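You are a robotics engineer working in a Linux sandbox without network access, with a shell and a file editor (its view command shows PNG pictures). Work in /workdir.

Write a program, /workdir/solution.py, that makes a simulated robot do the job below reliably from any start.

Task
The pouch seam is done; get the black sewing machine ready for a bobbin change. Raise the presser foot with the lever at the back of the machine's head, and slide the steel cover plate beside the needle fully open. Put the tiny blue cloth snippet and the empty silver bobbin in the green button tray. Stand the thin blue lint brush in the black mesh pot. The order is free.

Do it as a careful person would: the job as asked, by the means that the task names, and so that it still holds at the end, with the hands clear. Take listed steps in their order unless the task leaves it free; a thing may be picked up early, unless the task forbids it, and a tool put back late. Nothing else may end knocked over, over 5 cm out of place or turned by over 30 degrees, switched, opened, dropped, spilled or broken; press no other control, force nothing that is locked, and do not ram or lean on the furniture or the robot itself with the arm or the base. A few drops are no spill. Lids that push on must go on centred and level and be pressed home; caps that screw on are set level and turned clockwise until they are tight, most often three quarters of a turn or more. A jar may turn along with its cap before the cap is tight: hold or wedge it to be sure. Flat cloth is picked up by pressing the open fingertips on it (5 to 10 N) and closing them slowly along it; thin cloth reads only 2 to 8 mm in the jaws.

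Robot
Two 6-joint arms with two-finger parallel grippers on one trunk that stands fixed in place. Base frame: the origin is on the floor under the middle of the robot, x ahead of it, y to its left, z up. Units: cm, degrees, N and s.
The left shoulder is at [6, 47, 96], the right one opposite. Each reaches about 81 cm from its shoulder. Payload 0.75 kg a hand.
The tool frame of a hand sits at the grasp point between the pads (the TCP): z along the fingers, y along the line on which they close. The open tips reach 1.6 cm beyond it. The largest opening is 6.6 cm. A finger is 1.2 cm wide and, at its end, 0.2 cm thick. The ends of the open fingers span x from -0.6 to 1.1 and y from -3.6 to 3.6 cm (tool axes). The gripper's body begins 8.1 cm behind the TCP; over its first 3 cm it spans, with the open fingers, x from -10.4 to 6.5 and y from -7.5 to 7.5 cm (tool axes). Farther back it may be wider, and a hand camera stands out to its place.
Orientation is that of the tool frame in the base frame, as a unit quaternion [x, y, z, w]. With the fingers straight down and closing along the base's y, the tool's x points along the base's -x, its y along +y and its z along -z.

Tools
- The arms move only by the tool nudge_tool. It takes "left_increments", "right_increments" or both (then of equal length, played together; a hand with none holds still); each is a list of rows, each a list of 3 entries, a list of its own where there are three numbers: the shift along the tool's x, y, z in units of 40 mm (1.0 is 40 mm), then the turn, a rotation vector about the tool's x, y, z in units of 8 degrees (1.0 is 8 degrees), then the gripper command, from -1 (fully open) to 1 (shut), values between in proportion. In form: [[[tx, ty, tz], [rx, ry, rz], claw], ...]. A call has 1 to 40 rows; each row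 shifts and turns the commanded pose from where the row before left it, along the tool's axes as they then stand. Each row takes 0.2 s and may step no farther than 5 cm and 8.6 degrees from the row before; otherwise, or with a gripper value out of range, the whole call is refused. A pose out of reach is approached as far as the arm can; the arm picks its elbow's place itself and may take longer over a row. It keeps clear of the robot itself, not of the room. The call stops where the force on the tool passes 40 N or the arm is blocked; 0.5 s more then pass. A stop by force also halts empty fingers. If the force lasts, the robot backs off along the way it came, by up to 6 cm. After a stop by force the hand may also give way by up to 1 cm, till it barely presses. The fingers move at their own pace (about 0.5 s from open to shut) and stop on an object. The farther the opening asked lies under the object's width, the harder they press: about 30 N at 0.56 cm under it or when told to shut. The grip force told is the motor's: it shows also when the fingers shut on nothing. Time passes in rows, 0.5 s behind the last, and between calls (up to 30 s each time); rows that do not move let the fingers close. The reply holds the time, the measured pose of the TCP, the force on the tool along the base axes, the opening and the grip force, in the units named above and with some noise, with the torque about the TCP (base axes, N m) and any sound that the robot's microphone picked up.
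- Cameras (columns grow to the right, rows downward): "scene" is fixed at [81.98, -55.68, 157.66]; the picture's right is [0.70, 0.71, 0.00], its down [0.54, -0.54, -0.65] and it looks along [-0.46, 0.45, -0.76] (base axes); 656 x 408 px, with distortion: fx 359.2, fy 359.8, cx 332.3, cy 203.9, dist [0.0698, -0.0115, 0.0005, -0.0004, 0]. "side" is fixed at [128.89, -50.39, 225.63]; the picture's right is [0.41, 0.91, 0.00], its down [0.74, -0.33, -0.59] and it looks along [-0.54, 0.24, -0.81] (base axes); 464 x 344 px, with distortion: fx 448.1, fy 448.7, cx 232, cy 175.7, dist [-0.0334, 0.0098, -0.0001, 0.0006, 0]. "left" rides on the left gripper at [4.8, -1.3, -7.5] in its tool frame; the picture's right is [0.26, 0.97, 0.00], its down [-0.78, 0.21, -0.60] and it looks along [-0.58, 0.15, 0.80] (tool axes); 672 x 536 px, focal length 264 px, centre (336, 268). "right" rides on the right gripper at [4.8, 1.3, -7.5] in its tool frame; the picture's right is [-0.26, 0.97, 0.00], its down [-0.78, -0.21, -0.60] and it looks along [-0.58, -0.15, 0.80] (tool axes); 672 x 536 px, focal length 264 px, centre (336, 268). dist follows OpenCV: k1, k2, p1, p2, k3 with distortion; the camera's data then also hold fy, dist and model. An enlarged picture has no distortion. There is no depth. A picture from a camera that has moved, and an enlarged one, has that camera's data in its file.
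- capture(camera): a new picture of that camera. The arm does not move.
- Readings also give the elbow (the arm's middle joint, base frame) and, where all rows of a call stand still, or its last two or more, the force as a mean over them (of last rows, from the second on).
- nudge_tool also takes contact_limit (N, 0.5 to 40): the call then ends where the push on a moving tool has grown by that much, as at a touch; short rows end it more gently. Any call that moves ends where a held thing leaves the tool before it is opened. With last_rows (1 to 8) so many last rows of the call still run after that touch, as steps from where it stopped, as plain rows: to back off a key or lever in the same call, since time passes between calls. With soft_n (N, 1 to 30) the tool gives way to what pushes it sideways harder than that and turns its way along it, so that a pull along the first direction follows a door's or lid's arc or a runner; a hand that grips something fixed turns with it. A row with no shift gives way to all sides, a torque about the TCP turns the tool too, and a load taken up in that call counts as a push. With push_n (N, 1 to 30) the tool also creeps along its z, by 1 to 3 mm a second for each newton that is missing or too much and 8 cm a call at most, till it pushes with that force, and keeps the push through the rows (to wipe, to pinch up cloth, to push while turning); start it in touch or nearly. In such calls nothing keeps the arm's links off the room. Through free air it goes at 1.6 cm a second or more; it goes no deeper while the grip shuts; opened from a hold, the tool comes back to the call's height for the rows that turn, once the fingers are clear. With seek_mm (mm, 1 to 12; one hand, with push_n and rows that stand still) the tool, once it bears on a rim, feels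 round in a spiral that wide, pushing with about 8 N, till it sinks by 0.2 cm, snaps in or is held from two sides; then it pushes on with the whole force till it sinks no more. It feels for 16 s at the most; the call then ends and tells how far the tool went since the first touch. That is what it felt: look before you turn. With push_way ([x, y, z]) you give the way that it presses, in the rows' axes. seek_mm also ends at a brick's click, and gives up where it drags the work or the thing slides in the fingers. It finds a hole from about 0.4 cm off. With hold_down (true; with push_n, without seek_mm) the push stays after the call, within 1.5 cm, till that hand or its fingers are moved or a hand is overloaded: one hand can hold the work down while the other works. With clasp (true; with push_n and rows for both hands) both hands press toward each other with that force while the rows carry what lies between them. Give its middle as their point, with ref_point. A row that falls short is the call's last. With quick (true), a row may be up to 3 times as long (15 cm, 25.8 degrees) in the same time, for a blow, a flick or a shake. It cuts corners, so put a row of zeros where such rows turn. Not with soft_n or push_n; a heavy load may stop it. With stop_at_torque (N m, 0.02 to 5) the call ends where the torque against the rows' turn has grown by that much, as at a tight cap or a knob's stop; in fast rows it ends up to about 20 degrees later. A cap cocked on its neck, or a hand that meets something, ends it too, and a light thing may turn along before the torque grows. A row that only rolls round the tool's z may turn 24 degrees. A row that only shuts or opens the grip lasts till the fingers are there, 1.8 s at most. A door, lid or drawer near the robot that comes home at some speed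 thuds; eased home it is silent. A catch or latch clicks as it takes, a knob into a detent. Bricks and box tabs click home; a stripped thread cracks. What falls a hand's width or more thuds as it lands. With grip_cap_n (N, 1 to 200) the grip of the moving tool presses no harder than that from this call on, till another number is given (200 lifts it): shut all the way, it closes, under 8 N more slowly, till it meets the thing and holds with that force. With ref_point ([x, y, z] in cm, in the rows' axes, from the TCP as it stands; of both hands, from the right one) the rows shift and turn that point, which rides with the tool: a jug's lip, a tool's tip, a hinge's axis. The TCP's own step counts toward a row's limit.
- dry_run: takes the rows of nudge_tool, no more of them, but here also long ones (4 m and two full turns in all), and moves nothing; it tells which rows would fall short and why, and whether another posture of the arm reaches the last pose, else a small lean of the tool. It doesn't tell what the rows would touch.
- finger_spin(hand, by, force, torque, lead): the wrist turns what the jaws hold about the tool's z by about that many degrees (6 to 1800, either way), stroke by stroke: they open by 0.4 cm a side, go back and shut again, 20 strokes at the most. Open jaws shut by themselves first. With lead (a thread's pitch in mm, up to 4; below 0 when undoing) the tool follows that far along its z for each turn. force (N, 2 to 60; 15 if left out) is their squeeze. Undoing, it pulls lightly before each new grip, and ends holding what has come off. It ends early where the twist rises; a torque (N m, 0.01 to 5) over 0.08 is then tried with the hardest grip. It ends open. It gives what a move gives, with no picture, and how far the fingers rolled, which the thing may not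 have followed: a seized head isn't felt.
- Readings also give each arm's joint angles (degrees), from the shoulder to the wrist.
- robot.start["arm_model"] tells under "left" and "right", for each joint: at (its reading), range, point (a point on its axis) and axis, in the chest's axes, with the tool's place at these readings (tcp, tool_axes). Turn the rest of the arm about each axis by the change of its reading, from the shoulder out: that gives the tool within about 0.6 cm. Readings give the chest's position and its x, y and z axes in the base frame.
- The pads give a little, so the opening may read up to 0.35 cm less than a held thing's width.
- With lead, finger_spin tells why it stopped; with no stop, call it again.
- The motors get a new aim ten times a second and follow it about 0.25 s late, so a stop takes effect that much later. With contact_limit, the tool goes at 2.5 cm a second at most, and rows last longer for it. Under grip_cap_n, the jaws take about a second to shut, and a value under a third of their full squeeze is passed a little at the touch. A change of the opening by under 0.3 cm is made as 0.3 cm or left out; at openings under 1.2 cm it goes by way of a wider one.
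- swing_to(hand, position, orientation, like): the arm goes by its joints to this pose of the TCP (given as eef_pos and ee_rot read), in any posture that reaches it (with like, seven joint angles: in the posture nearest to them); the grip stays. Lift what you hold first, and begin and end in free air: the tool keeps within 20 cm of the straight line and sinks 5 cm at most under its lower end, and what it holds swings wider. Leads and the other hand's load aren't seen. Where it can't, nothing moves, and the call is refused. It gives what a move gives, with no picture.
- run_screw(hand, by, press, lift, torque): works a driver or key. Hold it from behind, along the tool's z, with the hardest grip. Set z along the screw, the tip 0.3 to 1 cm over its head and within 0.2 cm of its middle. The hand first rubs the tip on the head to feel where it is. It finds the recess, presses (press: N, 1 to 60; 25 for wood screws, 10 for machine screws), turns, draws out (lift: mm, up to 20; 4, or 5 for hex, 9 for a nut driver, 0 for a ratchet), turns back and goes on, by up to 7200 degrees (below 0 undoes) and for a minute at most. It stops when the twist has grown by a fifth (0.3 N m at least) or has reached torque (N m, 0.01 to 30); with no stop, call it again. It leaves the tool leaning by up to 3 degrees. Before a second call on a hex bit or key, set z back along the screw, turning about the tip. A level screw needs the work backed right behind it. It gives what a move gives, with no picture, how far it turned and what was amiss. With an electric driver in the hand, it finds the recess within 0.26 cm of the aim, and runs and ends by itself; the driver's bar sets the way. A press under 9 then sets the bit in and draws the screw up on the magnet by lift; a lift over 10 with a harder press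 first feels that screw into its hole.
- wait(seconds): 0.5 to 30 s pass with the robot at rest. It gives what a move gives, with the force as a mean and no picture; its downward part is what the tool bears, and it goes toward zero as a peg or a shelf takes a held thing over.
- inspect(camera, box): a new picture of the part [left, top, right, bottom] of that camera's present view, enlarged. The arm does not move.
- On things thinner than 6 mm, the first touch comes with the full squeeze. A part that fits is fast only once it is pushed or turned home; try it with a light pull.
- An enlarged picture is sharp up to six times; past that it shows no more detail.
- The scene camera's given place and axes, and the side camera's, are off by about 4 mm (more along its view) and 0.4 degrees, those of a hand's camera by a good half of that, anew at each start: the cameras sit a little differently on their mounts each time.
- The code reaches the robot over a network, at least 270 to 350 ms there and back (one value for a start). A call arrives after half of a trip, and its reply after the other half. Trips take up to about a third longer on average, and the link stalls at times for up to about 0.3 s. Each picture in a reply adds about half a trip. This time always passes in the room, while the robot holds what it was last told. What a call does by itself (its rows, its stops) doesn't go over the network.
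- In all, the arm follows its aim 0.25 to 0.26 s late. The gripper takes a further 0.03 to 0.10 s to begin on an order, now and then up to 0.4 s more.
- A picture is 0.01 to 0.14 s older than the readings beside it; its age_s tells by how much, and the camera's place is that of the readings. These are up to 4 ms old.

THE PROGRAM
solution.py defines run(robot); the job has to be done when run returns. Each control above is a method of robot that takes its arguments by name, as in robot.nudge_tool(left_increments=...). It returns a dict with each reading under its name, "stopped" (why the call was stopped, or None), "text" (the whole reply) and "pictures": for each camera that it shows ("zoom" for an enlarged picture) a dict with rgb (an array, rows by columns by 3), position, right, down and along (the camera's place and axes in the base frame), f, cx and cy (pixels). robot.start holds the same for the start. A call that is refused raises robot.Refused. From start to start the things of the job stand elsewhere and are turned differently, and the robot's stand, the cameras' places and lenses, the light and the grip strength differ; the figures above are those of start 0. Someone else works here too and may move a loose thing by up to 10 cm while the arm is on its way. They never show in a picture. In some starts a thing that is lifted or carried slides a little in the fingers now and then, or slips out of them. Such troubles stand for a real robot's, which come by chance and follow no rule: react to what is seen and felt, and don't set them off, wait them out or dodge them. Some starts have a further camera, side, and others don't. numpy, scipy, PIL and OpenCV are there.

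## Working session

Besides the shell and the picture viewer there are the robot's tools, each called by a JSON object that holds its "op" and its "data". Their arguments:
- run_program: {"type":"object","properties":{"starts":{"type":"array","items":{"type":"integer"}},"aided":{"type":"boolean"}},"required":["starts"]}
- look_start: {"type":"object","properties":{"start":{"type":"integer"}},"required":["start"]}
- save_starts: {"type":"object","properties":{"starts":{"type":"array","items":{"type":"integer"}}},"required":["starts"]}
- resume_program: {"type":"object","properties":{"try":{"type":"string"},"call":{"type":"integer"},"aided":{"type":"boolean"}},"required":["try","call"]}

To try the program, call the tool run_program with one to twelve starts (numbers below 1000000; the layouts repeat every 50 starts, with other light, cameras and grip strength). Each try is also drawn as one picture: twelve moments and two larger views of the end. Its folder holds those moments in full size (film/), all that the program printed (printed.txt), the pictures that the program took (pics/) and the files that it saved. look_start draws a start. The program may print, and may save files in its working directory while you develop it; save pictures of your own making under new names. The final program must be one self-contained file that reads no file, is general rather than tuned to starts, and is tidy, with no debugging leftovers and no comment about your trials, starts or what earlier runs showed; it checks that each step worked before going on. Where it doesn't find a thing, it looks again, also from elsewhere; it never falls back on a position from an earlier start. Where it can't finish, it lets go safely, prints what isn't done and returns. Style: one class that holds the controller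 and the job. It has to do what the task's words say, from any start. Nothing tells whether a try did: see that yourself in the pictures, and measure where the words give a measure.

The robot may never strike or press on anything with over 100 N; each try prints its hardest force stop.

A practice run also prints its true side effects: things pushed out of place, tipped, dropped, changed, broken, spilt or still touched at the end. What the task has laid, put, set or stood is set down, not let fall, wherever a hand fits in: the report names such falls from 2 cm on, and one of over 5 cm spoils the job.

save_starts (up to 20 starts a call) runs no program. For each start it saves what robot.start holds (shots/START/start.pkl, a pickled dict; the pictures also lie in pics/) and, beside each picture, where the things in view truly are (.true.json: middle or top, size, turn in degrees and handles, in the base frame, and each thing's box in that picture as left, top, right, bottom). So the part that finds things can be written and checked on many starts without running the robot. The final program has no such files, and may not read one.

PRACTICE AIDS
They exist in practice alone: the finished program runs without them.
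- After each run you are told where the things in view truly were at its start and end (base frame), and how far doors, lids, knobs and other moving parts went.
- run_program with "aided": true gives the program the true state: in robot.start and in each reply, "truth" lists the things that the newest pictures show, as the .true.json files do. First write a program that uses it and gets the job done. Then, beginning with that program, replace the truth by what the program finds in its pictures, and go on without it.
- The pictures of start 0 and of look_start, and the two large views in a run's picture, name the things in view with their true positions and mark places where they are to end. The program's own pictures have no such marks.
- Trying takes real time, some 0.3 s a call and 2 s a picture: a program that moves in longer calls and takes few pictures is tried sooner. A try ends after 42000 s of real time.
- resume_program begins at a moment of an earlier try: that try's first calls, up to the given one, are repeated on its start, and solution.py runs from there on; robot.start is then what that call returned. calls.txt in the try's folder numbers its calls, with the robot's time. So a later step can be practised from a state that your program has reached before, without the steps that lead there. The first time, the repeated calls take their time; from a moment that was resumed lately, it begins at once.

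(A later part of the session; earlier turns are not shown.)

```bash
cd /workdir && sed -n 50,560p solution.py
```

```text
# How far from the tray a thing has to lie for the fingers to fit, and how far the tray may be shifted for that.
FINGER_ROOM, TRAY_LEEWAY = 1.9, 3.0

# In N. Folded cloth is held lightly, or it jumps away when it is let go.
CLOTH_SQUEEZE, FULL_SQUEEZE = 7, 200

# Upright shapes to keep clear of: middle, half sides, rounding, top, and whether hollow.
SHAPES = {
    "machine": [((0, 6), (3.5, 3.8), 0, 96.5, False), ((-1.9, 2.4), (1.4, 1.3), 0, 87.6, False),
                ((-6, 4.7), (3, 0.6), 0, 89.3, False), ((0, 24), (5, 16), 0, 100, False)],
    "tray": [((0, 0), (4.1, 4.1), 1.0, TOP + TRAY_HEIGHT, True)],
    "pot": [((0, 0), (0, 0), POT_RADIUS, TOP + POT_HEIGHT, False)],
    "brush": [((0, 0), (BRUSH_LENGTH / 2, 0.7), 0, TOP + BRUSH_HEIGHT, False)],
    "filled pot": [((0, 0), (0, 0), 6.0, POT_FLOOR + BRUSH_LENGTH, False)],
    "snippet": [((0, 0), (1.2, 0), 0.4, TOP + 0.4, False)],
    "bobbin": [((0, 0), (0, 0), BOBBIN_RADIUS, TOP + BOBBIN_HEIGHT, False)],
    "wound bobbin": [((0, 0), (0, 0), BOBBIN_RADIUS, TOP + BOBBIN_HEIGHT, False)],
}

# From shoulder to wrist: up to where an arm moves and feels well, and how far it may stretch if it must.
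EASY_SPAN, STRETCHED_SPAN = 58.0, 59.5

# Stances of the hands, high over the table: place, heading and lean.
WAYPOINT = {"left": ([24, 22, 110], -50), "right": ([32, -28, 106], 30)}
PARKED = {"left": ([12, 72, 112], 76), "right": ([24, -50, 110], -10)}
OUTLOOKS = {
    "left": [([32, 8, 106], -50), ([32, 8, 106], 30), ([38, 0, 100], -50, 25), ([30, -2, 98], 0, 40),
             ([36, -2, 97], -10, 10), ([26, 6, 100], 10, 40), ([28, 18, 106], -70, -5)],
    "right": [([32, -24, 104], 20), ([38, -18, 96], -30), ([38, -18, 96], 115), ([50, -14, 96], 35, 30),
              ([44, -28, 96], 90, 35), ([42, -22, 96], -60, 30), ([36, -10, 104], 55, -10)],
}
SWEEP = [([x, y, 96], heading, 20) for x, y, heading in (
    (34, -32, 0), (46, -36, 10), (50, -22, 30), (34, -16, 20), (34, -6, 60), (48, -8, 45), (44, -20, -50),
    (44, -28, 100))]

# In the tool frame: the middle of the fingers' pads, where they take small things, and the middle and
# half width of their ends.
PAD, PINCH, TIP = (np.array([0.25, 0.0, z]) for z in (0.8, 1.15, 1.6))
TIP_HALF = 0.63

# How far each joint stays behind its command, for its friction.
FRICTION_LAG = np.array([0.13, 1.05, 0.55, 0.1, 0.35, 0.15])

# Expected size of an arm's errors: six joint offsets, three sags, then turn and shift of the
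# hand camera on its mount, and of the map against the base.
ERROR_SPREAD = np.array([2, 2, 2, 4, 4, 4] + [0.6] * 3 + [0.25] * 6 + [0.35] * 3 + [0.7] * 3)


class BobbinChange:
    def __init__(self, robot):
        self.robot = robot
        self.reading = robot.start
        self.arms = {hand: self.make_arm(hand) for hand in ("left", "right")}
        self.left, self.right = self.arms["left"], self.arms["right"]
        self.grid = self.make_grid(WORK_AREA[0] - 4, WORK_AREA[1] + 4, 0.1)
        self.map_detail = self.map_valid = None
        self.things = {}
        self.held = None
        self.missed = []
        self.tray_before = {}
        self.tray_spots = []
        self.tray_shift = np.zeros(3)
        self.plate_open = 0.0
        self.pot_filled = False
        self.longest_span = EASY_SPAN

    # ------------------------------------------------------------ geometry

    @staticmethod
    def pose(place, axes=None):
        matrix = np.eye(4)
        matrix[:3, 3] = place
        if axes is not None:
            matrix[:3, :3] = axes
        return matrix

    @staticmethod
    def turn(axis, degrees):
        i, j = {"x": (1, 2), "y": (2, 0), "z": (0, 1)}[axis]
        c, s = math.cos(math.radians(degrees)), math.sin(math.radians(degrees))
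        matrix = np.eye(3)
        matrix[i, i], matrix[i, j], matrix[j, i], matrix[j, j] = c, -s, s, c
        return matrix

    @staticmethod
    def carry(pose, points):
        return np.asarray(points, float) @ pose[:3, :3].T + pose[:3, 3]

    @staticmethod
    def heading(vector):
        return math.degrees(math.atan2(vector[1], vector[0]))

    def shifted(self, pose, shift):
        return self.pose(pose[:3, 3] + shift, pose[:3, :3])

    def between(self, start, goal, share):
        spin = Rotation.from_matrix(start[:3, :3].T @ goal[:3, :3]).as_rotvec()
        return self.pose(start[:3, 3] + share * (goal - start)[:3, 3],
                         start[:3, :3] @ Rotation.from_rotvec(share * spin).as_matrix())

    @staticmethod
    def gap(start, goal):
        """Distance and angle between two poses."""
        cosine = (np.sum(start[:3, :3] * goal[:3, :3]) - 1) / 2
        return np.linalg.norm((goal - start)[:3, 3]), math.degrees(math.acos(np.clip(cosine, -1, 1)))

    def pointing(self, heading, lean=0.0, roll=0.0):
        """Tool axes: fingers leaning from straight down toward a heading, rolled about their own line."""
        return self.turn("z", heading) @ self.turn("y", 180 - lean) @ self.turn("z", roll)

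    # ---------------------------------------------------------- kinematics

    def make_arm(self, hand):
        start = self.robot.start
        model = start["arm_model"][hand]
        point = np.array(model["point"])
        upper = point[3] - point[1]
        tool = self.pose(np.add(start["chest position"], model["tcp"]), np.array(model["tool_axes"]).T)
        return SimpleNamespace(
            name=hand, side=np.sign(model["axis"][0][2]),
            shoulder=point[1] + start["chest position"],
            upper=np.linalg.norm(upper), fore=np.linalg.norm(point[5] - point[3]),
            palm=np.linalg.norm(model["tcp"] - point[5]),
            crank=math.degrees(math.atan2(math.hypot(*upper[:2]), upper[2])) - model["at"][1],
            limits=np.delete(model["range"], 2, axis=0),
            mount=np.linalg.inv(tool) @ self.stated_pose(start["pictures"][hand]),
            errors=np.zeros(len(ERROR_SPREAD)), fixes=[], lag=FRICTION_LAG.copy(), lead=np.zeros(6),
            excess=np.zeros(6), opening=min(start[hand + "_gripper_width"], FULL_OPENING))

    def links(self, arm, joints):
        """Elbow, wrist and tool pose at these joint angles."""
        waist, shoulder, elbow, twist, pitch, roll = joints
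        base = self.turn("z", arm.side * waist)
        bend = arm.shoulder + arm.upper * (base @ self.turn("y", shoulder + arm.crank))[:, 2]
        fore = base @ self.turn("y", shoulder + elbow)
        wrist = bend + arm.fore * fore[:, 2]
        axes = fore @ self.turn("z", arm.side * twist) @ self.turn("y", pitch) @ self.turn("z", arm.side * roll)
        return bend, wrist, self.pose(wrist + arm.palm * axes[:, 2], axes)

    def joints(self, arm, pose):
        """Joint angles for a tool pose, elbow up and wrist bent forward."""
        way = pose[:3, 3] - arm.palm * pose[:3, 2] - arm.shoulder
        span = min(np.linalg.norm(way), arm.upper + arm.fore - 1e-6)
        inner = [math.degrees(math.acos(min(1.0, (a * a + span * span - b * b) / (2 * a * span))))
                 for a, b in ((arm.upper, arm.fore), (arm.fore, arm.upper))]
        slope = math.degrees(math.atan2(math.hypot(*way[:2]), way[2]))
        waist, shoulder = self.heading(way), slope - inner[0] - arm.crank
        rest = (self.turn("z", waist) @ self.turn("y", slope + inner[1])).T @ pose[:3, :3]
        return np.array([arm.side * waist, shoulder, slope + inner[1] - shoulder,
                         arm.side * self.heading(rest[:2, 2]),
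                         math.degrees(math.acos(np.clip(rest[2, 2], -1, 1))),
                         arm.side * self.heading([-rest[2, 0], rest[2, 1]])])

    def joint_errors(self, arm, joints, errors):
        """Offsets of the joints, and their sag under the arm's weight."""
        _, shoulder, elbow, twist, pitch, _ = np.radians(joints)
        wrist = np.sin(shoulder + elbow) * np.cos(pitch) + np.cos(shoulder + elbow) * np.sin(pitch) * np.cos(twist)
        fore = np.sin(shoulder + elbow) + wrist / 3
        upper = np.sin(shoulder + math.radians(arm.crank)) + fore
        return errors[:6] + [0, errors[6] * upper / 2, errors[7] * fore, 0, errors[8] * wrist, 0]

    def small_pose(self, six):
        return self.pose(six[3:], Rotation.from_rotvec(six[:3], degrees=True).as_matrix())

    def map_offset(self, errors):
        middle = self.pose([*WORK_AREA.mean(axis=0), TOP])
        return middle @ self.small_pose(errors[15:21]) @ np.linalg.inv(middle)

    def true_pose(self, arm, read, errors=None):
        """Where the tool lies on the map when the motors read this pose."""
        errors = arm.errors if errors is None else errors
        joints = self.joints(arm, read)
        return self.map_offset(errors) @ self.links(arm, joints + self.joint_errors(arm, joints, errors))[2]

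    def motor_joints(self, arm, pose):
        """Motor angles that bring the tool to this pose on the map."""
        joints = self.joints(arm, np.linalg.inv(self.map_offset(arm.errors)) @ pose)
        return joints - self.joint_errors(arm, joints, arm.errors)

    def read_pose(self, arm):
        return self.pose(self.reading[arm.name + "_eef_pos"],
                         Rotation.from_quat(self.reading[arm.name + "_ee_rot"]).as_matrix())

    def where(self, arm):
        return self.true_pose(arm, self.read_pose(arm))

    def width(self, arm):
        return self.reading[arm.name + "_gripper_width"]

    # -------------------------------------------------------------- motion

    def rows(self, arm, path):
        """Rows that lead the commanded pose through a list of poses, from the first on."""
        rows, claw = [], self.claw(arm.opening)
        for here, goal in zip(path, path[1:]):
            shift = goal[:3, 3] - here[:3, 3]
            spin = Rotation.from_matrix(here[:3, :3].T @ goal[:3, :3]).as_rotvec(degrees=True)
            count = max(1, math.ceil(np.linalg.norm(shift) / 4.8), math.ceil(np.linalg.norm(spin) / 8.3))
            for i in range(count):
                axes = here[:3, :3] @ Rotation.from_rotvec(spin * i / count, degrees=True).as_matrix()
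                rows.append([(axes.T @ shift / count / 4).tolist(), (spin / count / 8).tolist(), claw])
        return rows

    @staticmethod
    def claw(opening):
        return float(np.clip(1 - 2 * opening / FULL_OPENING, -1, 1))

    def send(self, arm, rows, **options):
        """Plays rows; False if the robot stopped them."""
        for first in range(0, len(rows), 40):
            self.reading = self.robot.nudge_tool(**{arm.name + "_increments": rows[first:first + 40]}, **options)
            if self.reading["stopped"]:
                arm.lead[:] = arm.excess[:] = 0
                return False
        return True

    def follow(self, arm, postures, **options):
        """Moves through motor postures, each joint's command running ahead by the lag of its friction."""
        postures = [self.joints(arm, self.read_pose(arm)), *postures]
        leads = [arm.lead]
        for before, after in zip(postures, postures[1:]):
            leads.append(np.clip(leads[-1] + (after - before) / 0.06, -1, 1))
        path = [self.links(arm, posture + lead * arm.lag)[2] for posture, lead in zip(postures, leads)]
        arm.lead = leads[-1]
        if not self.send(arm, self.rows(arm, path), **options):
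            return False
        if not options:
            short = postures[-1] - self.joints(arm, self.read_pose(arm))
            arm.excess += short
            learned = arm.lag + 0.08 * (leads[-1] - leads[0]) * np.clip(short + 0.15 * arm.lag * -leads[-1], -1, 1)
            arm.lag = np.clip(learned, 0.3 * FRICTION_LAG, 1.6 * FRICTION_LAG)
        return True

    def ease_off(self, arm):
        """Takes back what the command has run ahead of a blocked arm, so that it doesn't spring when it comes free."""
        here = self.joints(arm, self.read_pose(arm))
        self.send(arm, self.rows(arm, [self.links(arm, here + share * arm.excess)[2] for share in (1, 0.5, 0)]))
        arm.excess[:] = 0

    def glide(self, arm, *poses, step=1.5, **options):
        """Moves in straight lines through poses on the map, this far in each row."""
        postures, here = [], self.where(arm)
        for goal in poses:
            count = max(1, math.ceil(np.divide(self.gap(here, goal), (step, 7)).max()))
            postures += [self.motor_joints(arm, self.between(here, goal, (i + 1) / count)) for i in range(count)]
            here = goal
        return self.follow(arm, postures, **options)

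    def settle(self, arm, pose, within=0.12, step=1.0, tries=5):
        """Moves to a pose, and corrects what friction and sag leave; False if it is stopped or stays far off."""
        for _ in range(tries):
            before = self.distance(arm, pose)
            if before < within:
                break
            if not self.glide(arm, pose, step=step) or self.distance(arm, pose) > max(0.9 * before, within + 0.9):
                return False
        return self.distance(arm, pose) < within + 0.6

    def distance(self, arm, pose):
        return self.gap(self.where(arm), pose)[0]

    def swing(self, arm, *poses):
        """Moves through poses on the map, evenly in the joints."""
        here, postures = self.joints(arm, self.read_pose(arm)), []
        for goal in (self.motor_joints(arm, pose) for pose in poses):
            way = np.linalg.norm(self.links(arm, goal)[2][:3, 3] - self.links(arm, here)[2][:3, 3])
            count = max(1, math.ceil(np.abs(goal - here).max() / 6), math.ceil(way / 3))
            postures += list(np.linspace(here, goal, count + 1)[1:])
            here = goal
        return self.follow(arm, postures)

    def jaws(self, arm, *openings, **options):
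        """Takes the fingers through these openings, a row for each, and gives the width that they end at."""
        arm.opening = openings[-1]
        self.send(arm, [[[0, 0, 0], [0, 0, 0], self.claw(opening)] for opening in openings], **options)
        return self.width(arm)

    # ------------------------------------------------------------ pictures

    def stated_pose(self, picture):
        left, _, right = np.linalg.svd(np.array([picture["right"], picture["down"], picture["along"]]).T)
        return self.pose(picture["position"], left @ right)

    def camera_pose(self, arm, read, errors=None):
        errors = arm.errors if errors is None else errors
        return self.true_pose(arm, read, errors) @ arm.mount @ self.small_pose(errors[9:15])

    def make_view(self, camera, picture):
        """A picture with its lens and its pose on the map."""
        lens = np.array([[picture["f"], 0, picture["cx"] - 0.5],
                         [0, picture.get("fy", picture["f"]), picture["cy"] - 0.5], [0, 0, 1]])
        view = SimpleNamespace(camera=camera, rgb=np.ascontiguousarray(picture["rgb"], np.uint8), lens=lens,
                               pose=self.stated_pose(picture), read=None)
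        if camera in self.arms:
            arm = self.arms[camera]
            view.read = view.pose @ np.linalg.inv(arm.mount)
            view.pose = self.camera_pose(arm, view.read)
        return view

    def shoot(self, camera, box=None):
        if box is None:
            return self.make_view(camera, self.robot.capture(camera=camera)["pictures"][camera])
        reply = self.robot.inspect(camera=camera, box=[int(round(edge)) for edge in box])
        return self.make_view(camera, reply["pictures"]["zoom"])

    def plain_view(self, camera):
        """The whole field of a camera as it stands now, without a new picture."""
        view = self.make_view(camera, self.robot.start["pictures"][camera])
        if camera in self.arms:
            view.pose = self.camera_pose(self.arms[camera], self.read_pose(self.arms[camera]))
        return view

    def project(self, view, points):
        local = self.carry(np.linalg.inv(view.pose), points) @ view.lens.T
        return local[..., :2] / np.maximum(local[..., 2:], 1e-3)

    def shows(self, view, points):
        pixels = self.project(view, points)
        return bool((pixels > 0).all() and (pixels < view.rgb.shape[1::-1]).all())

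    def ground(self, view, pixels, height, pose=None):
        """Where the rays through these pixels meet a level plane."""
        pose = view.pose if pose is None else pose
        rays = np.c_[pixels, np.ones(len(pixels))] @ (pose[:3, :3] @ np.linalg.inv(view.lens)).T
        return pose[:2, 3] + rays[:, :2] * (height - pose[2, 3]) / np.minimum(rays[:, 2:], -1e-3)

    @staticmethod
    def make_grid(low, high, cell):
        """A level raster: its rows run along x, its columns along y."""
        low = np.array(low, float)
        rows, columns = np.ceil((np.array(high) - low) / cell).astype(int) + 1
        return SimpleNamespace(low=low, cell=cell, shape=(rows, columns),
                               x=low[0] + cell * np.arange(rows)[:, None],
                               y=low[1] + cell * np.arange(columns)[None, :])

    def flatten(self, view, image, grid, height):
        """An image of a view as seen straight from above, true for things at this height."""
        cells = np.array([[0, grid.cell, grid.low[0]], [grid.cell, 0, grid.low[1]], [0, 0, height], [0, 0, 1]])
        warp = view.lens @ (np.linalg.inv(view.pose) @ cells)[:3]
        flat = cv2.warpPerspective(image, warp, grid.shape[::-1], flags=cv2.INTER_LINEAR | cv2.WARP_INVERSE_MAP)
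        depth = warp[2, 0] * np.arange(grid.shape[1]) + warp[2, 1] * np.arange(grid.shape[0])[:, None] + warp[2, 2]
        flat[depth < 1] = 0
        return flat

    def covered(self, view, grid, height):
        inside = np.zeros(view.rgb.shape[:2], np.float32)
        inside[2:-2, 2:-2] = 1
        return self.flatten(view, inside, grid, height) > 0.99

    def mosaic(self, camera, zoom=3.5):
        """One sharp view of the work area, joined from enlargements of a fixed camera."""
        plain = self.plain_view(camera)
        size = np.array(plain.rgb.shape[1::-1])
        area = self.make_grid(*WORK_AREA, 2.0)
        spots = np.stack(np.broadcast_arrays(area.x, area.y, TOP), axis=-1).reshape(-1, 3)
        pixels = self.project(plain, spots)
        pixels = pixels[((pixels > 0) & (pixels < size)).all(axis=1)]
        low, high = np.maximum(pixels.min(axis=0) - 8, 0), np.minimum(pixels.max(axis=0) + 8, size)
        tile = size / zoom
        counts = np.ceil((high - low) / (tile - 10)).astype(int)
        lens = np.array([[zoom, 0, -zoom * low[0]], [0, zoom, -zoom * low[1]], [0, 0, 1]]) @ plain.lens
        canvas = np.zeros((*np.ceil(zoom * (high - low)[::-1]).astype(int), 3), np.uint8)
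        for index in np.ndindex(*counts):
            corner = np.minimum(low + (tile - 10) * index, size - tile)
            if not ((pixels > corner + 5) & (pixels < corner + tile - 5)).all(axis=1).any():
                continue
            part = self.shoot(camera, [*corner, *(corner + tile)])
            warp = lens @ np.linalg.inv(part.lens)
            inside = cv2.warpPerspective(np.full(part.rgb.shape[:2], 255, np.uint8), warp, canvas.shape[1::-1]) == 255
            canvas[inside] = cv2.warpPerspective(part.rgb, warp, canvas.shape[1::-1])[inside]
        return SimpleNamespace(camera=camera, rgb=canvas, lens=lens, pose=plain.pose, read=None)

    # ------------------------------------------------- locating the hands

    @staticmethod
    def logs(rgb, blur=1.0):
        return np.log(cv2.GaussianBlur(rgb.astype(np.float32), (0, 0), blur) + 4).transpose(2, 0, 1)

    def woodiness(self, rgb):
        red, green, blue = self.logs(rgb)
        return (red - blue > 0.25) & (red - green > 0.1) & (red > 3.7)

    def goldness(self, rgb):
        red, green, blue = self.logs(rgb)
        return (green - blue > 0.4) & (red - green < 0.2) & (red - green > -0.1) & (green > 4.3)

    def grain(self, view, grid):
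        """The fine pattern of the table's wood and the machine's bed, and where it is valid."""
        rgb = self.flatten(view, cv2.GaussianBlur(view.rgb, (0, 0), 0.6), grid, TOP)
        valid = cv2.erode(self.woodiness(rgb).astype(np.uint8), np.ones((5, 5)))
        valid |= cv2.dilate(self.goldness(rgb).astype(np.uint8), np.ones((7, 7)))
        valid = (valid > 0) & self.covered(view, grid, TOP)
        if view.read is not None:
            x, y, z = view.pose[:3, 3]
            valid &= np.hypot(grid.x - x, grid.y - y) < 2.0 * (z - TOP) + 4
        weight = valid.astype(np.float32)

        def mean(image, spread):
            return cv2.GaussianBlur(image * weight, (0, 0), spread) / (cv2.GaussianBlur(weight, (0, 0), spread) + 1e-4)

        light = np.log(rgb.mean(axis=2, dtype=np.float32) + 5)
        detail = (mean(light, 1) - mean(light, 6)) * weight
        return detail / np.sqrt(mean(detail * detail, 6) + 0.008 ** 2), valid

    def match_patches(self, view, half, reach, most):
        """Correlation of patches of a hand's view with the map: their pixels, places and surfaces."""
        size = np.array(view.rgb.shape[1::-1])
        rim = self.ground(view, size * np.array([[0, 0], [1, 0], [1, 1], [0, 1]]), TOP)
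        span = 2.0 * (view.pose[2, 3] - TOP) + 4
        limits = np.array([np.maximum(rim.min(axis=0), view.pose[:2, 3] - span),
                           np.minimum(rim.max(axis=0), view.pose[:2, 3] + span)])
        first, last = np.clip(np.rint((limits - self.grid.low) / self.grid.cell), 0, self.grid.shape).astype(int)
        if (last - first).min() < 4 * half:
            return None
        grid = self.make_grid(*(self.grid.low + np.array([first, last - 2]) * self.grid.cell), self.grid.cell)
        detail, valid = self.grain(view, grid)
        window = (2 * half + 1,) * 2
        known = self.map_valid[first[0]:, first[1]:][:grid.shape[0], :grid.shape[1]]
        full = np.minimum(cv2.blur(valid.astype(np.float32), window), cv2.blur(known.astype(np.float32), window))
        full = full[half:-half, half:-half] > 0.45
        stride = max(half // 2, int(math.sqrt(full.sum() / most)))
        cells = np.argwhere(full[::stride, ::stride]) * stride
        if len(cells) < 12:
            return None
        padded, wide = np.pad(self.map_detail, reach), 2 * (half + reach) + 1
        surfaces = [cv2.matchTemplate(padded[first[0] + r:, first[1] + c:][:wide, :wide],
                                      detail[r:r + window[0], c:c + window[0]], cv2.TM_CCORR_NORMED)
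                    for r, c in cells]
        places = grid.low + (cells + half) * grid.cell
        return self.project(view, np.c_[places, np.full(len(places), TOP)]), places, np.nan_to_num(surfaces)

    def align_roughly(self, view, centre, spread):
        """Searches widely for the camera pose at which most patches fit the map."""
        reach = 60
        found = self.match_patches(view, 18, reach, 150)
        if found is None:
            return
        pixels, places, surfaces = found
        surfaces = np.array([cv2.dilate(np.maximum(surface, 0), np.ones((5, 5))) ** 2 for surface in surfaces])
        rays = np.c_[pixels, np.ones(len(pixels))] @ (view.pose[:3, :3] @ np.linalg.inv(view.lens)).T
        random, best = np.random.default_rng(0), np.zeros((1, 6))
        for count, scale in ((20000, 1), (4000, 0.3), (3000, 0.2), (3000, 0.12), (2000, 0.07)):
            tries = best[random.integers(len(best), size=count)] + random.normal(size=(count, 6)) * spread * scale
            turns = Rotation.from_rotvec(tries[:, :3], degrees=True).as_matrix()
            eyes = centre + turns @ (view.pose[:3, 3] - centre) + tries[:, 3:]
            ways = turns @ rays.T
            hits = eyes[:, :2, None] + ways[:, :2] * (TOP - eyes[:, 2, None, None]) / np.minimum(ways[:, 2:], -1e-3)
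            cells = np.clip(np.rint((hits - places.T) / self.grid.cell) + reach, 0, 2 * reach).astype(int)
            votes = surfaces[np.arange(len(places)), cells[:, 0], cells[:, 1]].mean(axis=1)
            best = tries[np.argsort(-votes)[:100]]
        view.pose = self.pose(centre) @ self.small_pose(best[0]) @ self.pose(-centre) @ view.pose

    def align_finely(self, view, centre, reach):
        """Fits the camera pose to the patches' peaks; gives its covariance and the share that agree."""
        found = self.match_patches(view, 16, reach, 300)
        if found is None:
            return None, 0.0
        pairs = []
        for pixel, place, surface in zip(*found):
            i, j = np.unravel_index(surface.argmax(), surface.shape)
            if surface[i, j] < 0.4 or min(i, j) == 0 or max(i, j) == 2 * reach:
                continue
            s = surface[i - 1:i + 2, j - 1:j + 2].astype(float)
            cross = (s[0, 2] + s[2, 0] - s[2, 2] - s[0, 0]) / 4
            curve = np.array([[2 * s[1, 1] - s[2, 1] - s[0, 1], cross], [cross, 2 * s[1, 1] - s[1, 2] - s[1, 0]]])
            sharp, ways = np.linalg.eigh(curve)
            if sharp[0] > 1e-6:
                rest = np.clip(np.linalg.solve(curve, [s[2, 1] - s[0, 1], s[1, 2] - s[1, 0]]) / 2, -1, 1)
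                pairs.append((pixel, place + (rest + [i - reach, j - reach]) * self.grid.cell,
                              (ways * np.sqrt(sharp / (1.05 - s[1, 1]))).T))
        if len(pairs) < 12:
            return None, 0.0
        pixels, places, weights = map(np.array, zip(*pairs))

        def moved(six):
            return self.pose(centre) @ self.small_pose(six) @ self.pose(-centre) @ view.pose

        def misfit(six):
            miss = (self.ground(view, pixels, TOP, moved(six)) - places) / self.grid.cell
            return np.r_[2 * np.einsum("nij,nj->ni", weights, miss).ravel(), six / [10, 10, 10, 3, 3, 3]]

        fit = least_squares(misfit, np.zeros(6), loss="cauchy")
        view.pose = moved(fit.x)
        agree = np.linalg.norm(fit.fun[:-6].reshape(-1, 2), axis=1) < 1.5
        return np.linalg.pinv(fit.jac.T @ fit.jac), agree.sum() / len(found[0])

    def locate(self, view):
        """Finds a hand's view on the map and refits that arm's errors; False if it doesn't match."""
        arm = self.arms[view.camera]
        guess, centre = self.camera_pose(arm, view.read), self.true_pose(arm, view.read)[:3, 3]
        spread = np.array([3.0, 3.0, 3.0, 0.6, 0.6, 0.6]) / (1 + len(arm.fixes) / 2)
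        for twist in (0, 6, -6) if len(arm.fixes) < 2 else (0,):
            view.pose = self.pose(centre, self.turn("z", twist)) @ self.pose(-centre) @ guess
            for _ in range(2 if not arm.fixes else 1 if len(arm.fixes) < 5 else 0):
                self.align_roughly(view, centre, spread)
            for reach in (10, 5, 4):
                covariance, share = self.align_finely(view, centre, reach)
            if share > 0.35:
                noise = 9 * covariance + np.diag([0.12, 0.12, 0.12, 0.06, 0.06, 0.06]) ** 2
                arm.fixes.append((view.read, view.pose, centre, np.linalg.inv(np.linalg.cholesky(noise))))
                self.fit_errors(arm)
                break
        view.pose = self.camera_pose(arm, view.read)
        return share > 0.35

    def fit_errors(self, arm):
        def misfit(errors):
            parts = [errors / ERROR_SPREAD]
            for read, seen, centre, weight in arm.fixes:
                miss = seen @ np.linalg.inv(self.camera_pose(arm, read, errors))
```

```bash
cd /workdir && sed -n 560,1125p solution.py
```

```text
                miss = seen @ np.linalg.inv(self.camera_pose(arm, read, errors))
                spin = Rotation.from_matrix(miss[:3, :3]).as_rotvec(degrees=True)
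                parts.append(weight @ np.r_[spin, self.carry(miss, centre) - centre])
            return np.concatenate(parts)

        arm.errors = least_squares(misfit, arm.errors, loss="soft_l1", f_scale=1.5, x_scale=ERROR_SPREAD,
                                   ftol=1e-4, max_nfev=25).x

    # ------------------------------------------------------ finding things

    def edges(self, view, grid, height):
        """Directions of the edges at this height, as doubled angles; a clear edge has length one."""
        flat = cv2.GaussianBlur(np.log(self.flatten(view, view.rgb, grid, height) + np.float32(10)), (0, 0), 0.8)
        field = ((cv2.Sobel(flat, -1, 0, 1) + 1j * cv2.Sobel(flat, -1, 1, 0)) ** 2).sum(axis=2)
        inside = cv2.erode(self.covered(view, grid, height).astype(np.uint8), np.ones((7, 7)))
        return field / (np.abs(field) + 0.6) * inside

    @staticmethod
    def outline_fit(field, grid, *lines):
        """For every cell, how well edges follow these lines (complex points) drawn round it."""
        half = int(max(np.abs(line).max() for line in lines) / grid.cell) + 2
        kernel = np.zeros((2 * half + 1,) * 2, np.complex64)
        for line in lines:
            cells = np.rint(line / grid.cell) + half * (1 + 1j)
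            np.add.at(kernel, (cells.real.astype(int), cells.imag.astype(int)),
                      -np.exp(2j * np.angle(np.gradient(line))))
        kernel /= sum(map(len, lines))
        return sum(cv2.filter2D(part(field).astype(np.float32), -1, part(kernel), borderType=cv2.BORDER_CONSTANT)
                   for part in (np.real, np.imag))

    @staticmethod
    def circle(radius):
        return radius * np.exp(2j * np.pi * np.arange(360) / 360)

    @staticmethod
    def peaks(score, grid, least, apart):
        """Places where a score stands out, the best first."""
        tops = np.argwhere((score > least) & (score >= cv2.dilate(score, np.ones((int(apart / grid.cell) | 1,) * 2))))
        return [(grid.low + cell * grid.cell, score[tuple(cell)])
                for cell in sorted(tops, key=lambda cell: -score[tuple(cell)])]

    def colours(self, view, points):
        """Logarithms of the colours at which a view shows these points."""
        pixels = self.project(view, points).reshape(1, -1, 2).astype(np.float32)
        return np.log(cv2.remap(view.rgb, pixels, None, cv2.INTER_LINEAR)[0] + 4.0)

    def ring(self, view, place, radius, height):
        line = self.circle(radius)[::5]
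        return self.colours(view, np.c_[place[0] + line.real, place[1] + line.imag, np.full(len(line), height)])

    @staticmethod
    def patches(mask, grid):
        """Place, direction and size of each patch of a mask."""
        found = []
        for contour in cv2.findContours(mask.astype(np.uint8), cv2.RETR_EXTERNAL, cv2.CHAIN_APPROX_NONE)[0]:
            middle, sides, angle = cv2.minAreaRect(contour[:, 0, ::-1].copy())
            found.append(SimpleNamespace(
                place=grid.low + np.array(middle) * grid.cell, yaw=angle + 90 * (sides[1] > sides[0]),
                length=(max(sides) + 1) * grid.cell, breadth=(min(sides) + 1) * grid.cell,
                area=(cv2.contourArea(contour) + len(contour) / 2) * grid.cell ** 2))
        return sorted(found, key=lambda patch: -patch.area)

    def footprint(self, view, grid, mask, height):
        """A mask of a view as seen from above, for things at this height over the table."""
        flat = self.flatten(view, mask.astype(np.float32), grid, TOP + height) > 0.5
        return cv2.morphologyEx(flat.astype(np.uint8), cv2.MORPH_CLOSE, np.ones((3, 3)))

    def inside(self, place, name, half_sides):
        """Whether a place lies within a rectangle round a known thing."""
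        if name not in self.things:
            return False
        thing = self.things[name]
        return bool((np.abs((place - thing.place) @ self.turn("z", thing.yaw)[:2, :2]) < half_sides).all())

    def frame(self, thing, height=0.0):
        return self.pose([*thing.place, height], self.turn("z", thing.yaw))

    def turned_fit(self, field, grid, outline, yaws):
        """The place and turn at which an outline of straight pieces fits the edges best."""
        lines = [np.linspace(start, end, int(abs(end - start) * 10)) for start, end in outline]
        best = SimpleNamespace(score=0.0)
        for yaw in yaws:
            score = self.outline_fit(field, grid, *(line * np.exp(1j * math.radians(yaw)) for line in lines))
            if score.max() > best.score:
                cell = np.array(np.unravel_index(score.argmax(), score.shape))
                best = SimpleNamespace(place=grid.low + cell * grid.cell, yaw=yaw, score=score.max())
        return best

    def see_machine(self, views):
        """The middle of the shut cover plate, from the outline of the machine's bed."""
        grid = self.make_grid(*WORK_AREA, 0.1)
        field = sum(self.edges(view, grid, BED_TOP) for view in views)
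        field /= np.maximum(sum(self.covered(view, grid, BED_TOP) for view in views), 1)
        machine = self.turned_fit(field, grid, BED_OUTLINE + PLATE_OUTLINE, range(-10, 11))
        return machine if machine.score > 0.28 else None

    def see_plate(self, view):
        """How far the cover plate stands open, from the edges across its track; None if they don't show."""
        cell = 0.05
        across, along = np.linspace(-2.7, 2.7, 19), np.arange(4.0, -9.5, -cell)
        track = self.carry(self.frame(self.things["machine"]), [[x, y, BED_TOP] for x in across for y in along])
        colours = cv2.GaussianBlur(self.colours(view, track).reshape(len(across), len(along), 3), (7, 1), 1.2)
        steps = np.quantile(np.linalg.norm(np.gradient(colours, axis=1), axis=2), 0.35, axis=0)
        edge = steps / (steps + 0.06)
        length = round(PLATE_LENGTH / cell)
        score, seam, front = max(
            (edge[[seam, front, front + length]].sum() - 2 * edge[front:][8:length - 8].max(), seam, front)
            for seam in range(9, 24) for front in range(seam, seam + round(PLATE_TRAVEL / cell) + 6))
        weights = np.median(np.gradient(np.exp(colours).mean(axis=2), axis=1), axis=0) ** 2 + 1e-6
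        seam, front = (np.average(near, weights=weights[near]) for near in np.add.outer([seam, front], range(-5, 6)))
        return (front - seam) * cell if score > 1.0 else None

    def see_tray(self, view, grid):
        red, green, blue = self.logs(view.rgb)
        teal = (green - red > 0.25) & (blue - red > 0.1) & (green - blue > -0.15) & (green > 3.0)
        sides = [((half - 4j) * 1j ** k, (half + 4j) * 1j ** k) for half in (TRAY_SIDE / 2, TRAY_SIDE / 2 - 0.25)
                 for k in range(4)]
        for patch in self.patches(self.footprint(view, grid, teal, TRAY_HEIGHT / 2), grid)[:2]:
            if patch.area > 12 and patch.breadth > 3:
                near = self.make_grid(patch.place - 10, patch.place + 10, 0.1)
                field = sum(self.edges(view, near, TOP + height) / 2
                            * cv2.dilate(self.footprint(view, near, teal, height), np.ones((5, 5)))
                            for height in (0.5, TRAY_HEIGHT))
                tray = self.turned_fit(field, near, sides, range(0, 90, 3))
                if tray.score > 0.1:
                    return tray
        return None

    def see_pot(self, view, grid):
        rim = self.outline_fit(self.edges(view, grid, TOP + POT_HEIGHT), grid,
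                               self.circle(POT_RADIUS), self.circle(POT_RADIUS - 0.3))
        foot = self.outline_fit(self.edges(view, grid, TOP + 0.3), grid, self.circle(POT_RADIUS))
        for place, score in self.peaks((rim + foot) / 2, grid, 0.33, 4):
            return SimpleNamespace(place=place, yaw=0.0, score=score)
        return None

    def blueness(self, rgb):
        """Where a picture is blue; less of it shows where the blue is overexposed."""
        red, green, blue = self.logs(rgb, 0.7)
        clipped = np.clip(2 * (blue - 5.46), 0, 0.16)
        return (blue - red > 0.45 - clipped) & (blue - green > 0.25 - clipped) & (blue > 3.4)

    def see_brush(self, view, grid):
        """The brush by its blue handle; its yaw points to the bristles."""
        blue = self.footprint(view, grid, self.blueness(view.rgb), BRUSH_HEIGHT / 2)
        thick = cv2.morphologyEx(blue, cv2.MORPH_OPEN, cv2.getStructuringElement(cv2.MORPH_ELLIPSE, (9, 9)))
        for handle in self.patches(thick, grid) + self.patches(blue, grid):
            if abs(handle.length - HANDLE_LENGTH) > 0.9 or handle.breadth > 2.2 or self.behind_pot(view, handle.place):
                continue
            ends = []
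            for yaw in (handle.yaw, handle.yaw + 180):
                way = self.turn("z", yaw)[:2, 0]
                places = [handle.place + (HANDLE_LENGTH / 2 + beyond) * way for beyond in (0.8, 2.6, 3.1)]
                ferrule, bristles = (self.ring(view, place, 0.3, TOP + 0.7).mean(axis=0) for place in places[:2])
                likeness = min(ferrule.mean() - bristles.mean(), 1) - 2 * np.ptp(ferrule) - np.ptp(bristles)
                if not self.shows(view, [*places[2], TOP + 0.7]):
                    likeness = -0.5
                ends.append(SimpleNamespace(place=handle.place + (BRUSH_LENGTH - HANDLE_LENGTH) / 2 * way, yaw=yaw,
                                            score=likeness))
            if abs(ends[0].score - ends[1].score) > 0.6:
                return max(ends, key=lambda end: end.score)
        return None

    def on_wood(self, view, place, radius):
        """Whether a view shows the table's top round a place."""
        red, green, blue = self.ring(view, place, radius, TOP).T
        whole = self.shows(view, [[place[0] + x, place[1] + y, TOP] for x in (-1.5, 1.5) for y in (-1.5, 1.5)])
        return whole and ((red - blue > 0.08) & (red > green)).mean() > 0.45

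    def on_machine(self, place, margin=0.0):
        """Whether a place is on the machine's bed; the bobbin in its well, wound with blue, has to stay there."""
        return self.inside(place - [0, 15], "machine", np.add([13, 19], margin))

    def see_snippet(self, view, grid):
        blue = self.footprint(view, grid, self.blueness(view.rgb), 0.2)
        if "brush" in self.things:
            half = np.array([[1, 1], [1, -1], [-1, -1], [-1, 1]]) * [BRUSH_LENGTH / 2 + 0.4, 0.95]
            corners = self.carry(self.frame(self.things["brush"]), np.c_[half, np.zeros(4)])[:, :2]
            cv2.fillConvexPoly(blue, np.rint((corners - grid.low) / grid.cell)[:, ::-1].astype(np.int32), 0)
        for patch in self.patches(blue, grid):
            if (patch.length < 4.2 and patch.breadth > 0.45 and 0.4 < patch.area < 3.6
                    and not self.inside(patch.place, "tray", TRAY_SIDE / 2) and self.on_wood(view, patch.place, 2.2)
                    and not self.on_machine(patch.place) and not self.behind_pot(view, patch.place)):
                return patch
        return None

    def behind_pot(self, view, place):
        """Whether the brush that stands in the pot may be what a view shows at a place."""
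        if not self.pot_filled:
            return False
        ray = np.linspace([*place, TOP], view.pose[:3, 3], 200)
        ray = ray[ray[:, 2] < POT_FLOOR + BRUSH_LENGTH]
        reach = np.maximum(POT_RADIUS, 0.6 * (ray[:, 2] - TOP))
        return bool((np.linalg.norm(ray[:, :2] - self.things["pot"].place, axis=1) < reach).any())

    def flanges(self, view, grid, height, least):
        """Places of discs with a hole in the middle, as big as a bobbin's."""
        field = self.edges(view, grid, height)
        score = np.minimum(self.outline_fit(field, grid, self.circle(BOBBIN_RADIUS)),
                           self.outline_fit(field, grid, self.circle(0.28)))
        return self.peaks(score, grid, least, 3.4)

    def see_bobbins(self, view, grid):
        """Bobbins on the table, each with the share of its side that shows thread; None if seen from straight above."""
        found = []
        for place, score in self.flanges(view, grid, TOP + BOBBIN_HEIGHT, 0.58):
            if self.inside(place, "tray", TRAY_SIDE / 2) or self.on_machine(place):
                continue
            way = view.pose[:3, 3] - [*place, TOP]
            red, green, blue = self.colours(view, [
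                [*(place + 0.8 * self.turn("z", self.heading(way) + aside)[:2, 0]), TOP + height]
                for aside in range(-50, 51, 10) for height in (0.2, 0.35, 0.5, 0.65)]).T
            thread = ((red - green > 0.25) & (blue - green > 0.05)).mean()
            slanted = np.hypot(*way[:2]) > 0.4 * way[2]
            found.append(SimpleNamespace(place=place, yaw=0.0, score=score,
                                         thread=thread if slanted or thread > 0.2 else None))
        return found

    def see_tipped_bobbin(self, view, grid):
        """A bobbin on its side: a small clump of edges, grey in places, with bare wood all round."""
        edges = np.abs(self.edges(view, grid, TOP + BOBBIN_RADIUS)).astype(np.float32)
        offsets = np.hypot(*np.mgrid[-26:27, -26:27]) * grid.cell
        inner, outer = offsets < 1.2, (offsets > 1.9) & (offsets < 2.6)
        score = cv2.filter2D(edges, -1, inner / inner.sum() - 2 * outer / outer.sum(), borderType=cv2.BORDER_CONSTANT)
        wood = self.footprint(view, grid, self.woodiness(view.rgb), 0.5).astype(np.float32)
        score *= cv2.filter2D(wood, -1, outer / outer.sum(), borderType=cv2.BORDER_CONSTANT) > 0.93
        for place, _ in self.peaks(score, grid, 0.4, 4):
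            red, _, blue = np.vstack([self.ring(view, place, radius, TOP + BOBBIN_RADIUS) for radius in (0.2, 0.6)]).T
            taken = any(self.inside(place, name, 2.5) for name in ("pot", "wound bobbin", "snippet"))
            if (np.abs(red - blue) < 0.3).mean() > 0.2 and not (taken or self.on_machine(place, [2, 6])):
                return SimpleNamespace(place=place, yaw=0.0)
        return None

    def in_tray(self, name):
        """Whether the newest view of the tray shows the bobbin, or blue cloth that an earlier one lacks."""
        if name in self.things or name not in self.tray_before:
            return False
        tray, before = self.things["tray"], self.tray_before[name]
        grid, old_grid = (self.make_grid(seen.place - 7, seen.place + 7, 0.1) for seen in (tray, before))
        if name == "bobbin":
            places = [place for height in (0.6, 1.2)
                      for place, _ in self.flanges(tray.view, grid, BUTTON_TOP + height, 0.55)]
        else:
            blue, old = (self.footprint(view, cells, self.blueness(view.rgb), BUTTON_TOP - TOP)[:140, :140]
                         for view, cells in ((tray.view, grid), (before.view, old_grid)))
            new = blue > cv2.dilate(old, np.ones((7, 7)))
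            places = [patch.place for patch in self.patches(new, grid) if patch.area > 0.2]
< truncated lines 248-283 >
....zeros(evidence.shape, np.uint8)
            ahead = points[(points - view.pose[:3, 3]) @ view.pose[:3, 2] > 1]
            if len(ahead):
                cv2.fillConvexPoly(mask, cv2.convexHull(np.int32(16 * self.project(view, ahead))), 1, shift=4)
            scores.append(cv2.mean(evidence, mask)[0] * cv2.countNonZero(mask))
        return np.array(scores) * (np.linalg.norm((self.where(self.right) - view.pose)[:3, 3]) / view.lens[0, 0]) ** 2

    def note(self, view):
        """Takes in the loose things that a view shows, and gives their names."""
        if view is None:
            return set()
        front = self.things["machine"].place[1] + 9
        grid, seen = self.make_grid(WORK_AREA[0], [WORK_AREA[1, 0], front], 0.1), set()

        def record(name, thing):
            if thing is None:
                return
            thing.view, known = view, self.things.get(name)
            distant = view.read is not None and np.linalg.norm(view.pose[:3, 3] - [*thing.place, TOP]) > 38
            clear = name != "tray" or (thing.score > CLEAR_FIT and not distant)
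            same = known is not None and np.linalg.norm(thing.place - known.place) < 1.2
            if known is None or (clear and (view.read is not None or not same)):
                self.things[name] = thing
            if known is None or clear or same:
                seen.add(name)

        record("tray", self.see_tray(view, grid))
        record("pot", self.see_pot(view, grid))
        if self.held is not None:
            return seen
        record("brush", self.see_brush(view, grid))
        record("snippet", self.see_snippet(view, grid))
        bobbins = self.see_bobbins(view, grid)
        for bobbin in bobbins:
            if (bobbin.thread or 0) > 0.2:
                record("wound bobbin", bobbin)
                if self.inside(bobbin.place, "bobbin", 1.3):
                    del self.things["bobbin"]
        empty = [bobbin for bobbin in bobbins
                 if (bobbin.thread or 0) <= 0.2 and not self.inside(bobbin.place, "wound bobbin", 1.3)]
        if not empty and "bobbin" in self.tray_before:
            record("bobbin", self.see_tipped_bobbin(view, grid))
        record("bobbin", min(empty, default=None, key=lambda bobbin: (
            not self.inside(bobbin.place, "bobbin", 1.3), bobbin.thread is None)))
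        return seen

    # ------------------------------------------------------------ planning

    def hand_points(self, arm, opening):
        """Points that fill the hand's shape, in its tool frame."""
        half, cube = opening / 2, arm.mount[1, 3]
        parts = [((-8.1, -3.4, 3.4, -7.8, 7.8), (-12, -3.4, 3.4, -7.8, 7.8)),
                 ((-12, -3.6, 3.6, -3.6, 3.6), (-23, -3.6, 3.6, -3.6, 3.6)),
                 ((-8, -10.6, -5, -2.6, 2.6), (-14.5, -10.6, -5, -2.6, 2.6)),
                 ((-7.1, 4.2, 6, cube - 1, cube + 1), (-9, 4.2, 6.6, cube - 1, cube + 1))]
        for side in (1, -1):
            cuts = [(z, low, high, side * half, side * (half + thick))
                    for z, low, high, thick in ((1.6, -0.45, 0.9, 0.25), (-4, -2.5, 2.9, 2.6), (-8, -3, 3, 4))]
            parts += zip(cuts, cuts[1:])
        points = []
        for front, back in parts:
            for z, x0, x1, y0, y1 in np.linspace(front, back, 8 if front[0] > 0 else 4):
                spacing = 1.0 if z > -8.5 else 2.4
                points += itertools.product(np.linspace(x0, x1, 2 + int((x1 - x0) / spacing)),
                                            np.linspace(y0, y1, 2 + int(abs(y1 - y0) / spacing)), [z])
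        return np.array(points)

    def solids(self, but=()):
        """What stands about, as upright shapes: frame, half sides, rounding, top, and whether hollow."""
        solids = [(np.eye(4), (20, 62), 0, 83.5, False), (self.pose([0, -82, 0]), (200, 20), 0, 300, False)]
        for name, thing in self.things.items():
            if name not in but:
                shapes = SHAPES["filled pot" if name == "pot" and self.pot_filled else name]
                solids += [(self.frame(thing) @ self.pose([*middle, 0]), *shape) for middle, *shape in shapes]
        return solids

    def clearance(self, pose, points, solids):
        """The least distance of a hand's points from the solids and, but for the fingertips, from the table."""
        places = self.carry(pose, points)
        least = places[points[:, 2] < -2, 2].min(initial=np.inf) - TOP
        for frame, half, rounding, top, hollow in solids:
            beyond = np.abs((places[:, :2] - frame[:2, 3]) @ frame[:2, :2]) - half
            aside = np.hypot(*np.maximum(beyond, 0).T) + np.minimum(beyond.max(axis=1), 0) - rounding
            if hollow:
                aside = np.abs(aside + 0.15) - 0.15
            above = places[:, 2] - top
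            gaps = np.hypot(np.maximum(aside, 0), np.maximum(above, 0)) + np.minimum(np.maximum(aside, above), 0)
            least = min(least, gaps.min())
        return least

    def strain(self, arm, *poses):
        """How awkward these poses are for the arm; endless if one can't be held well."""
        worst = 0.0
        for pose in poses:
            span = np.linalg.norm(pose[:3, 3] - arm.palm * pose[:3, 2] - arm.shoulder)
            if not 21 < span < self.longest_span:
                return math.inf
            joints = self.motor_joints(arm, pose)
            room = np.minimum(joints - arm.limits[:, 0], arm.limits[:, 1] - joints).min()
            if min(room - 5, joints[4] - 16, 140 - abs(joints[3])) < 0:
                return math.inf
            worst = max(worst, max(0, span - 53) ** 2 / 16 + max(0, 1 - room / 20) + max(0, 2 - joints[4] / 15)
                        + (joints[3] / 140) ** 2 / 2 + (joints[5] / 175) ** 2 / 4)
        return worst

    @staticmethod
    def option(cost, pose, *further, **details):
        """A way to do something: its cost, its tool pose, and the further poses that it takes."""
        return SimpleNamespace(cost=cost, pose=pose, poses=[pose, *further], **details)

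    def best(self, arm, options, points, solids, least, ample=2.0):
        """The cheapest option that the arm holds well with room to spare; None if there is none."""
        for option in options:
            option.cost += self.strain(arm, *option.poses, self.shifted(option.pose, [0, 0, 3]))
        choice, lowest = None, math.inf
        for option in sorted(options, key=lambda option: option.cost):
            if option.cost >= lowest:
                break
            option.room = min(self.clearance(pose, points, solids) for pose in option.poses)
            option.cost += 2.5 * max(0, ample - option.room) ** 2
            if option.room >= least and option.cost < lowest:
                choice, lowest = option, option.cost
        return choice

    def crossing(self, arm, start, goal):
        """Poses from one to another, evenly in the joints and in height."""
        first, last = self.motor_joints(arm, start), self.motor_joints(arm, goal)
        count = 1 + int(max(np.abs(last - first).max() / 6, np.linalg.norm(goal[:3, 3] - start[:3, 3]) / 2))
        path = []
        for share in np.linspace(0, 1, count + 1):
            pose = self.true_pose(arm, self.links(arm, first + share * (last - first))[2])
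            pose[2, 3] = start[2, 3] + share * (goal[2, 3] - start[2, 3])
            path.append(pose)
        return path[:-1] + [goal]

    def route(self, arm, start, goal, points, solids):
        """The lowest way up, across and down that keeps well clear of everything."""
        def raised(pose):
            lifts = [self.shifted(pose, [0, 0, lift]) for lift in (0, 1.5, 3, 5, 8, 12, 17, 24)]
            return [lifted for lifted in lifts if self.clearance(lifted, points, solids) > 2]

        def within(pose):
            return np.linalg.norm(pose[:3, 3] - arm.palm * pose[:3, 2] - arm.shoulder) < self.longest_span + 1

        ends = [(first, last) for first in filter(within, raised(start)) for last in filter(within, raised(goal))]
        ends.sort(key=lambda pair: pair[0][2, 3] + pair[1][2, 3] + abs(pair[0][2, 3] - pair[1][2, 3]) / 4)
        for first, last in ends:
            path = self.crossing(arm, first, last)
            if all(within(pose) and self.clearance(pose, points, solids) > 1.8 for pose in path):
                return path
        return None

    def outline(self, arm, opening):
        """Points of a hand and of what it holds."""
        points = self.hand_points(arm, opening)
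        return points if self.held is None or arm is self.left else np.r_[points, self.held.points]

    def travel(self, arm, goal):
        """Brings the hand to a pose by a way that keeps clear of everything; False if it didn't get there."""
        points, start = self.outline(arm, max(arm.opening, self.width(arm))), self.where(arm)
        solids = [solid for solid in self.solids() + [(np.eye(4), (200, 200), 0, TOP, False)]
                  if self.clearance(self.shifted(start, [0, 0, 40]), points, [solid]) > 2]
        paths = [self.route(arm, start, goal, points, solids)]
        if paths[0] is None:
            way = self.stance(*WAYPOINT[arm.name])
            paths = [self.route(arm, *leg, points, solids) for leg in ((start, way), (way, goal))]
        if any(path is None for path in paths):
            return False
        for path in paths:
            if not (self.settle(arm, path[0], within=0.5, step=2.0, tries=3)
                    and self.glide(arm, *path[1:], step=3.5 if self.held is None else 2.0)):
                return False
        arrived = self.settle(arm, goal, within=0.5, step=1.5, tries=3)
        arm.excess[:] = 0
        return arrived

    def stance(self, place, *angles):
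        return self.pose(place, self.pointing(*angles))

    def bearing(self, arm, place):
        return self.heading(np.subtract(place[:2], arm.shoulder[:2]))

    # ------------------------------------------------------ looking around

    def park(self, arm):
        """Takes a hand out of the way, and out of the scene camera's view."""
        stances = [self.stance(*WAYPOINT[arm.name]), self.stance(*PARKED[arm.name])]
        for _ in range(3):
            if self.distance(arm, stances[1]) < 4:
                break
            if "machine" not in self.things or self.travel(arm, stances[0]):
                self.swing(arm, *stances)
            else:
                self.settle(arm, self.where(arm) @ self.pose([0, 0, -4]), within=0.8)

    def take_turn(self, arm):
        """Leaves the room over the table to one arm."""
        self.park(self.left if arm is self.right else self.right)

    def look_closely(self, camera, point, radius):
        """An enlarged view of the room round a point."""
        plain = self.plain_view(camera)
        size = np.array(plain.rgb.shape[1::-1])
        across = 2 * radius * plain.lens[0, 0] / np.linalg.norm(point - plain.pose[:3, 3])
        tile = size * np.clip(across / size[1], 1 / 6, 1)
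        corner = np.clip(self.project(plain, point) - tile / 2, 0, size - tile)
        return self.shoot(camera, [*corner, *(corner + tile)])

    def hand_view(self, arm):
        view = self.shoot(arm.name)
        self.locate(view)
        return view

    def survey(self, shift):
        """Maps the table, and finds the true places of the hands, the machine and the loose things."""
        views = [self.overview()]
        self.map_detail, self.map_valid = self.grain(views[0], self.grid)
        for arm in (self.left, self.right):
            self.swing(arm, self.stance(*WAYPOINT[arm.name]))
            for stance in OUTLOOKS[arm.name]:
                self.swing(arm, self.shifted(self.stance(*stance), shift))
                views.append(self.hand_view(arm))
            self.park(arm)
        for view in views[1:]:
            view.pose = self.camera_pose(self.arms[view.camera], view.read)
        machine = self.see_machine(views)
        if machine is None or min(len(arm.fixes) for arm in self.arms.values()) < 3:
            return False
        self.things["machine"] = machine
        self.note(views[0])
        return True

    def outlook(self, arm, target, heading):
        """The best pose from which a hand sees a point from close by, looking about this way."""
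        options = [self.option((swerve / 50) ** 2 + abs(lean - 15) / 30 + (far - 15) / 6,
                               self.stance(target, heading + swerve, lean) @ self.pose([-1, 0, -far]), arm=arm)
                   for swerve in range(-75, 76, 25) for lean in (15, 25, 35, 45) for far in (15, 21)]
        sight = np.linspace(arm.mount[:3, 3], [1, 0, 9], 12)
        return self.best(arm, options, np.r_[self.outline(arm, FULL_OPENING), sight], self.solids(), 2.0)

    def view_from(self, arm, pose):
        """A hand's view from a pose; None if it can't get there."""
        self.take_turn(arm)
        if self.held is None:
            arm.opening = FULL_OPENING
        return self.hand_view(arm) if self.travel(arm, pose) else None

    def look_at(self, name, aside=0):
        """A close view of a thing's last place; None if there is none to be had."""
        target = np.array([*self.things[name].place, TOP + (7 if name == "pot" else 1)])
        choice = self.outlook(self.right, target, self.bearing(self.right, target) + aside)
        return choice and self.view_from(self.right, choice.pose)

    def overview(self):
        """The scene camera's view of the table, with both hands out of its way."""
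        self.park(self.left)
        self.park(self.right)
        return self.mosaic("scene")

    def search(self, name):
        """Looks over the whole table until a thing turns up."""
        return name in self.note(self.overview()) or any(
            name in self.note(self.view_from(self.right, self.stance(*stance))) for stance in SWEEP)

    def find(self, name):
        """A thing as it lies now, from close by or else from two searches; None if it is nowhere to be seen."""
        for aside in (0, 50, -50, 0, 50):
            known = self.things.get(name)
            close = known is not None and name in self.note(self.look_at(name, aside))
            if aside > 0 and not close:
                continue
            if not (close or self.search(name)):
                return None
            if known is not None and (close or aside < 0) and np.linalg.norm(self.things[name].place - known.place) < 4:
                return self.things[name]
        return None

    def has_moved(self, name):
        """Whether a thing has left its place or another has come near; None if the cameras don't show it."""
        before = {known: thing.place for known, thing in self.things.items()}
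        seen = self.note(self.look_closely("scene", np.array([*before[name], TOP + 3]), 18))
        seen |= self.note(self.shoot("right"))
        if name not in self.things or np.linalg.norm(self.things[name].place - before[name]) > 1.2:
            return True
```

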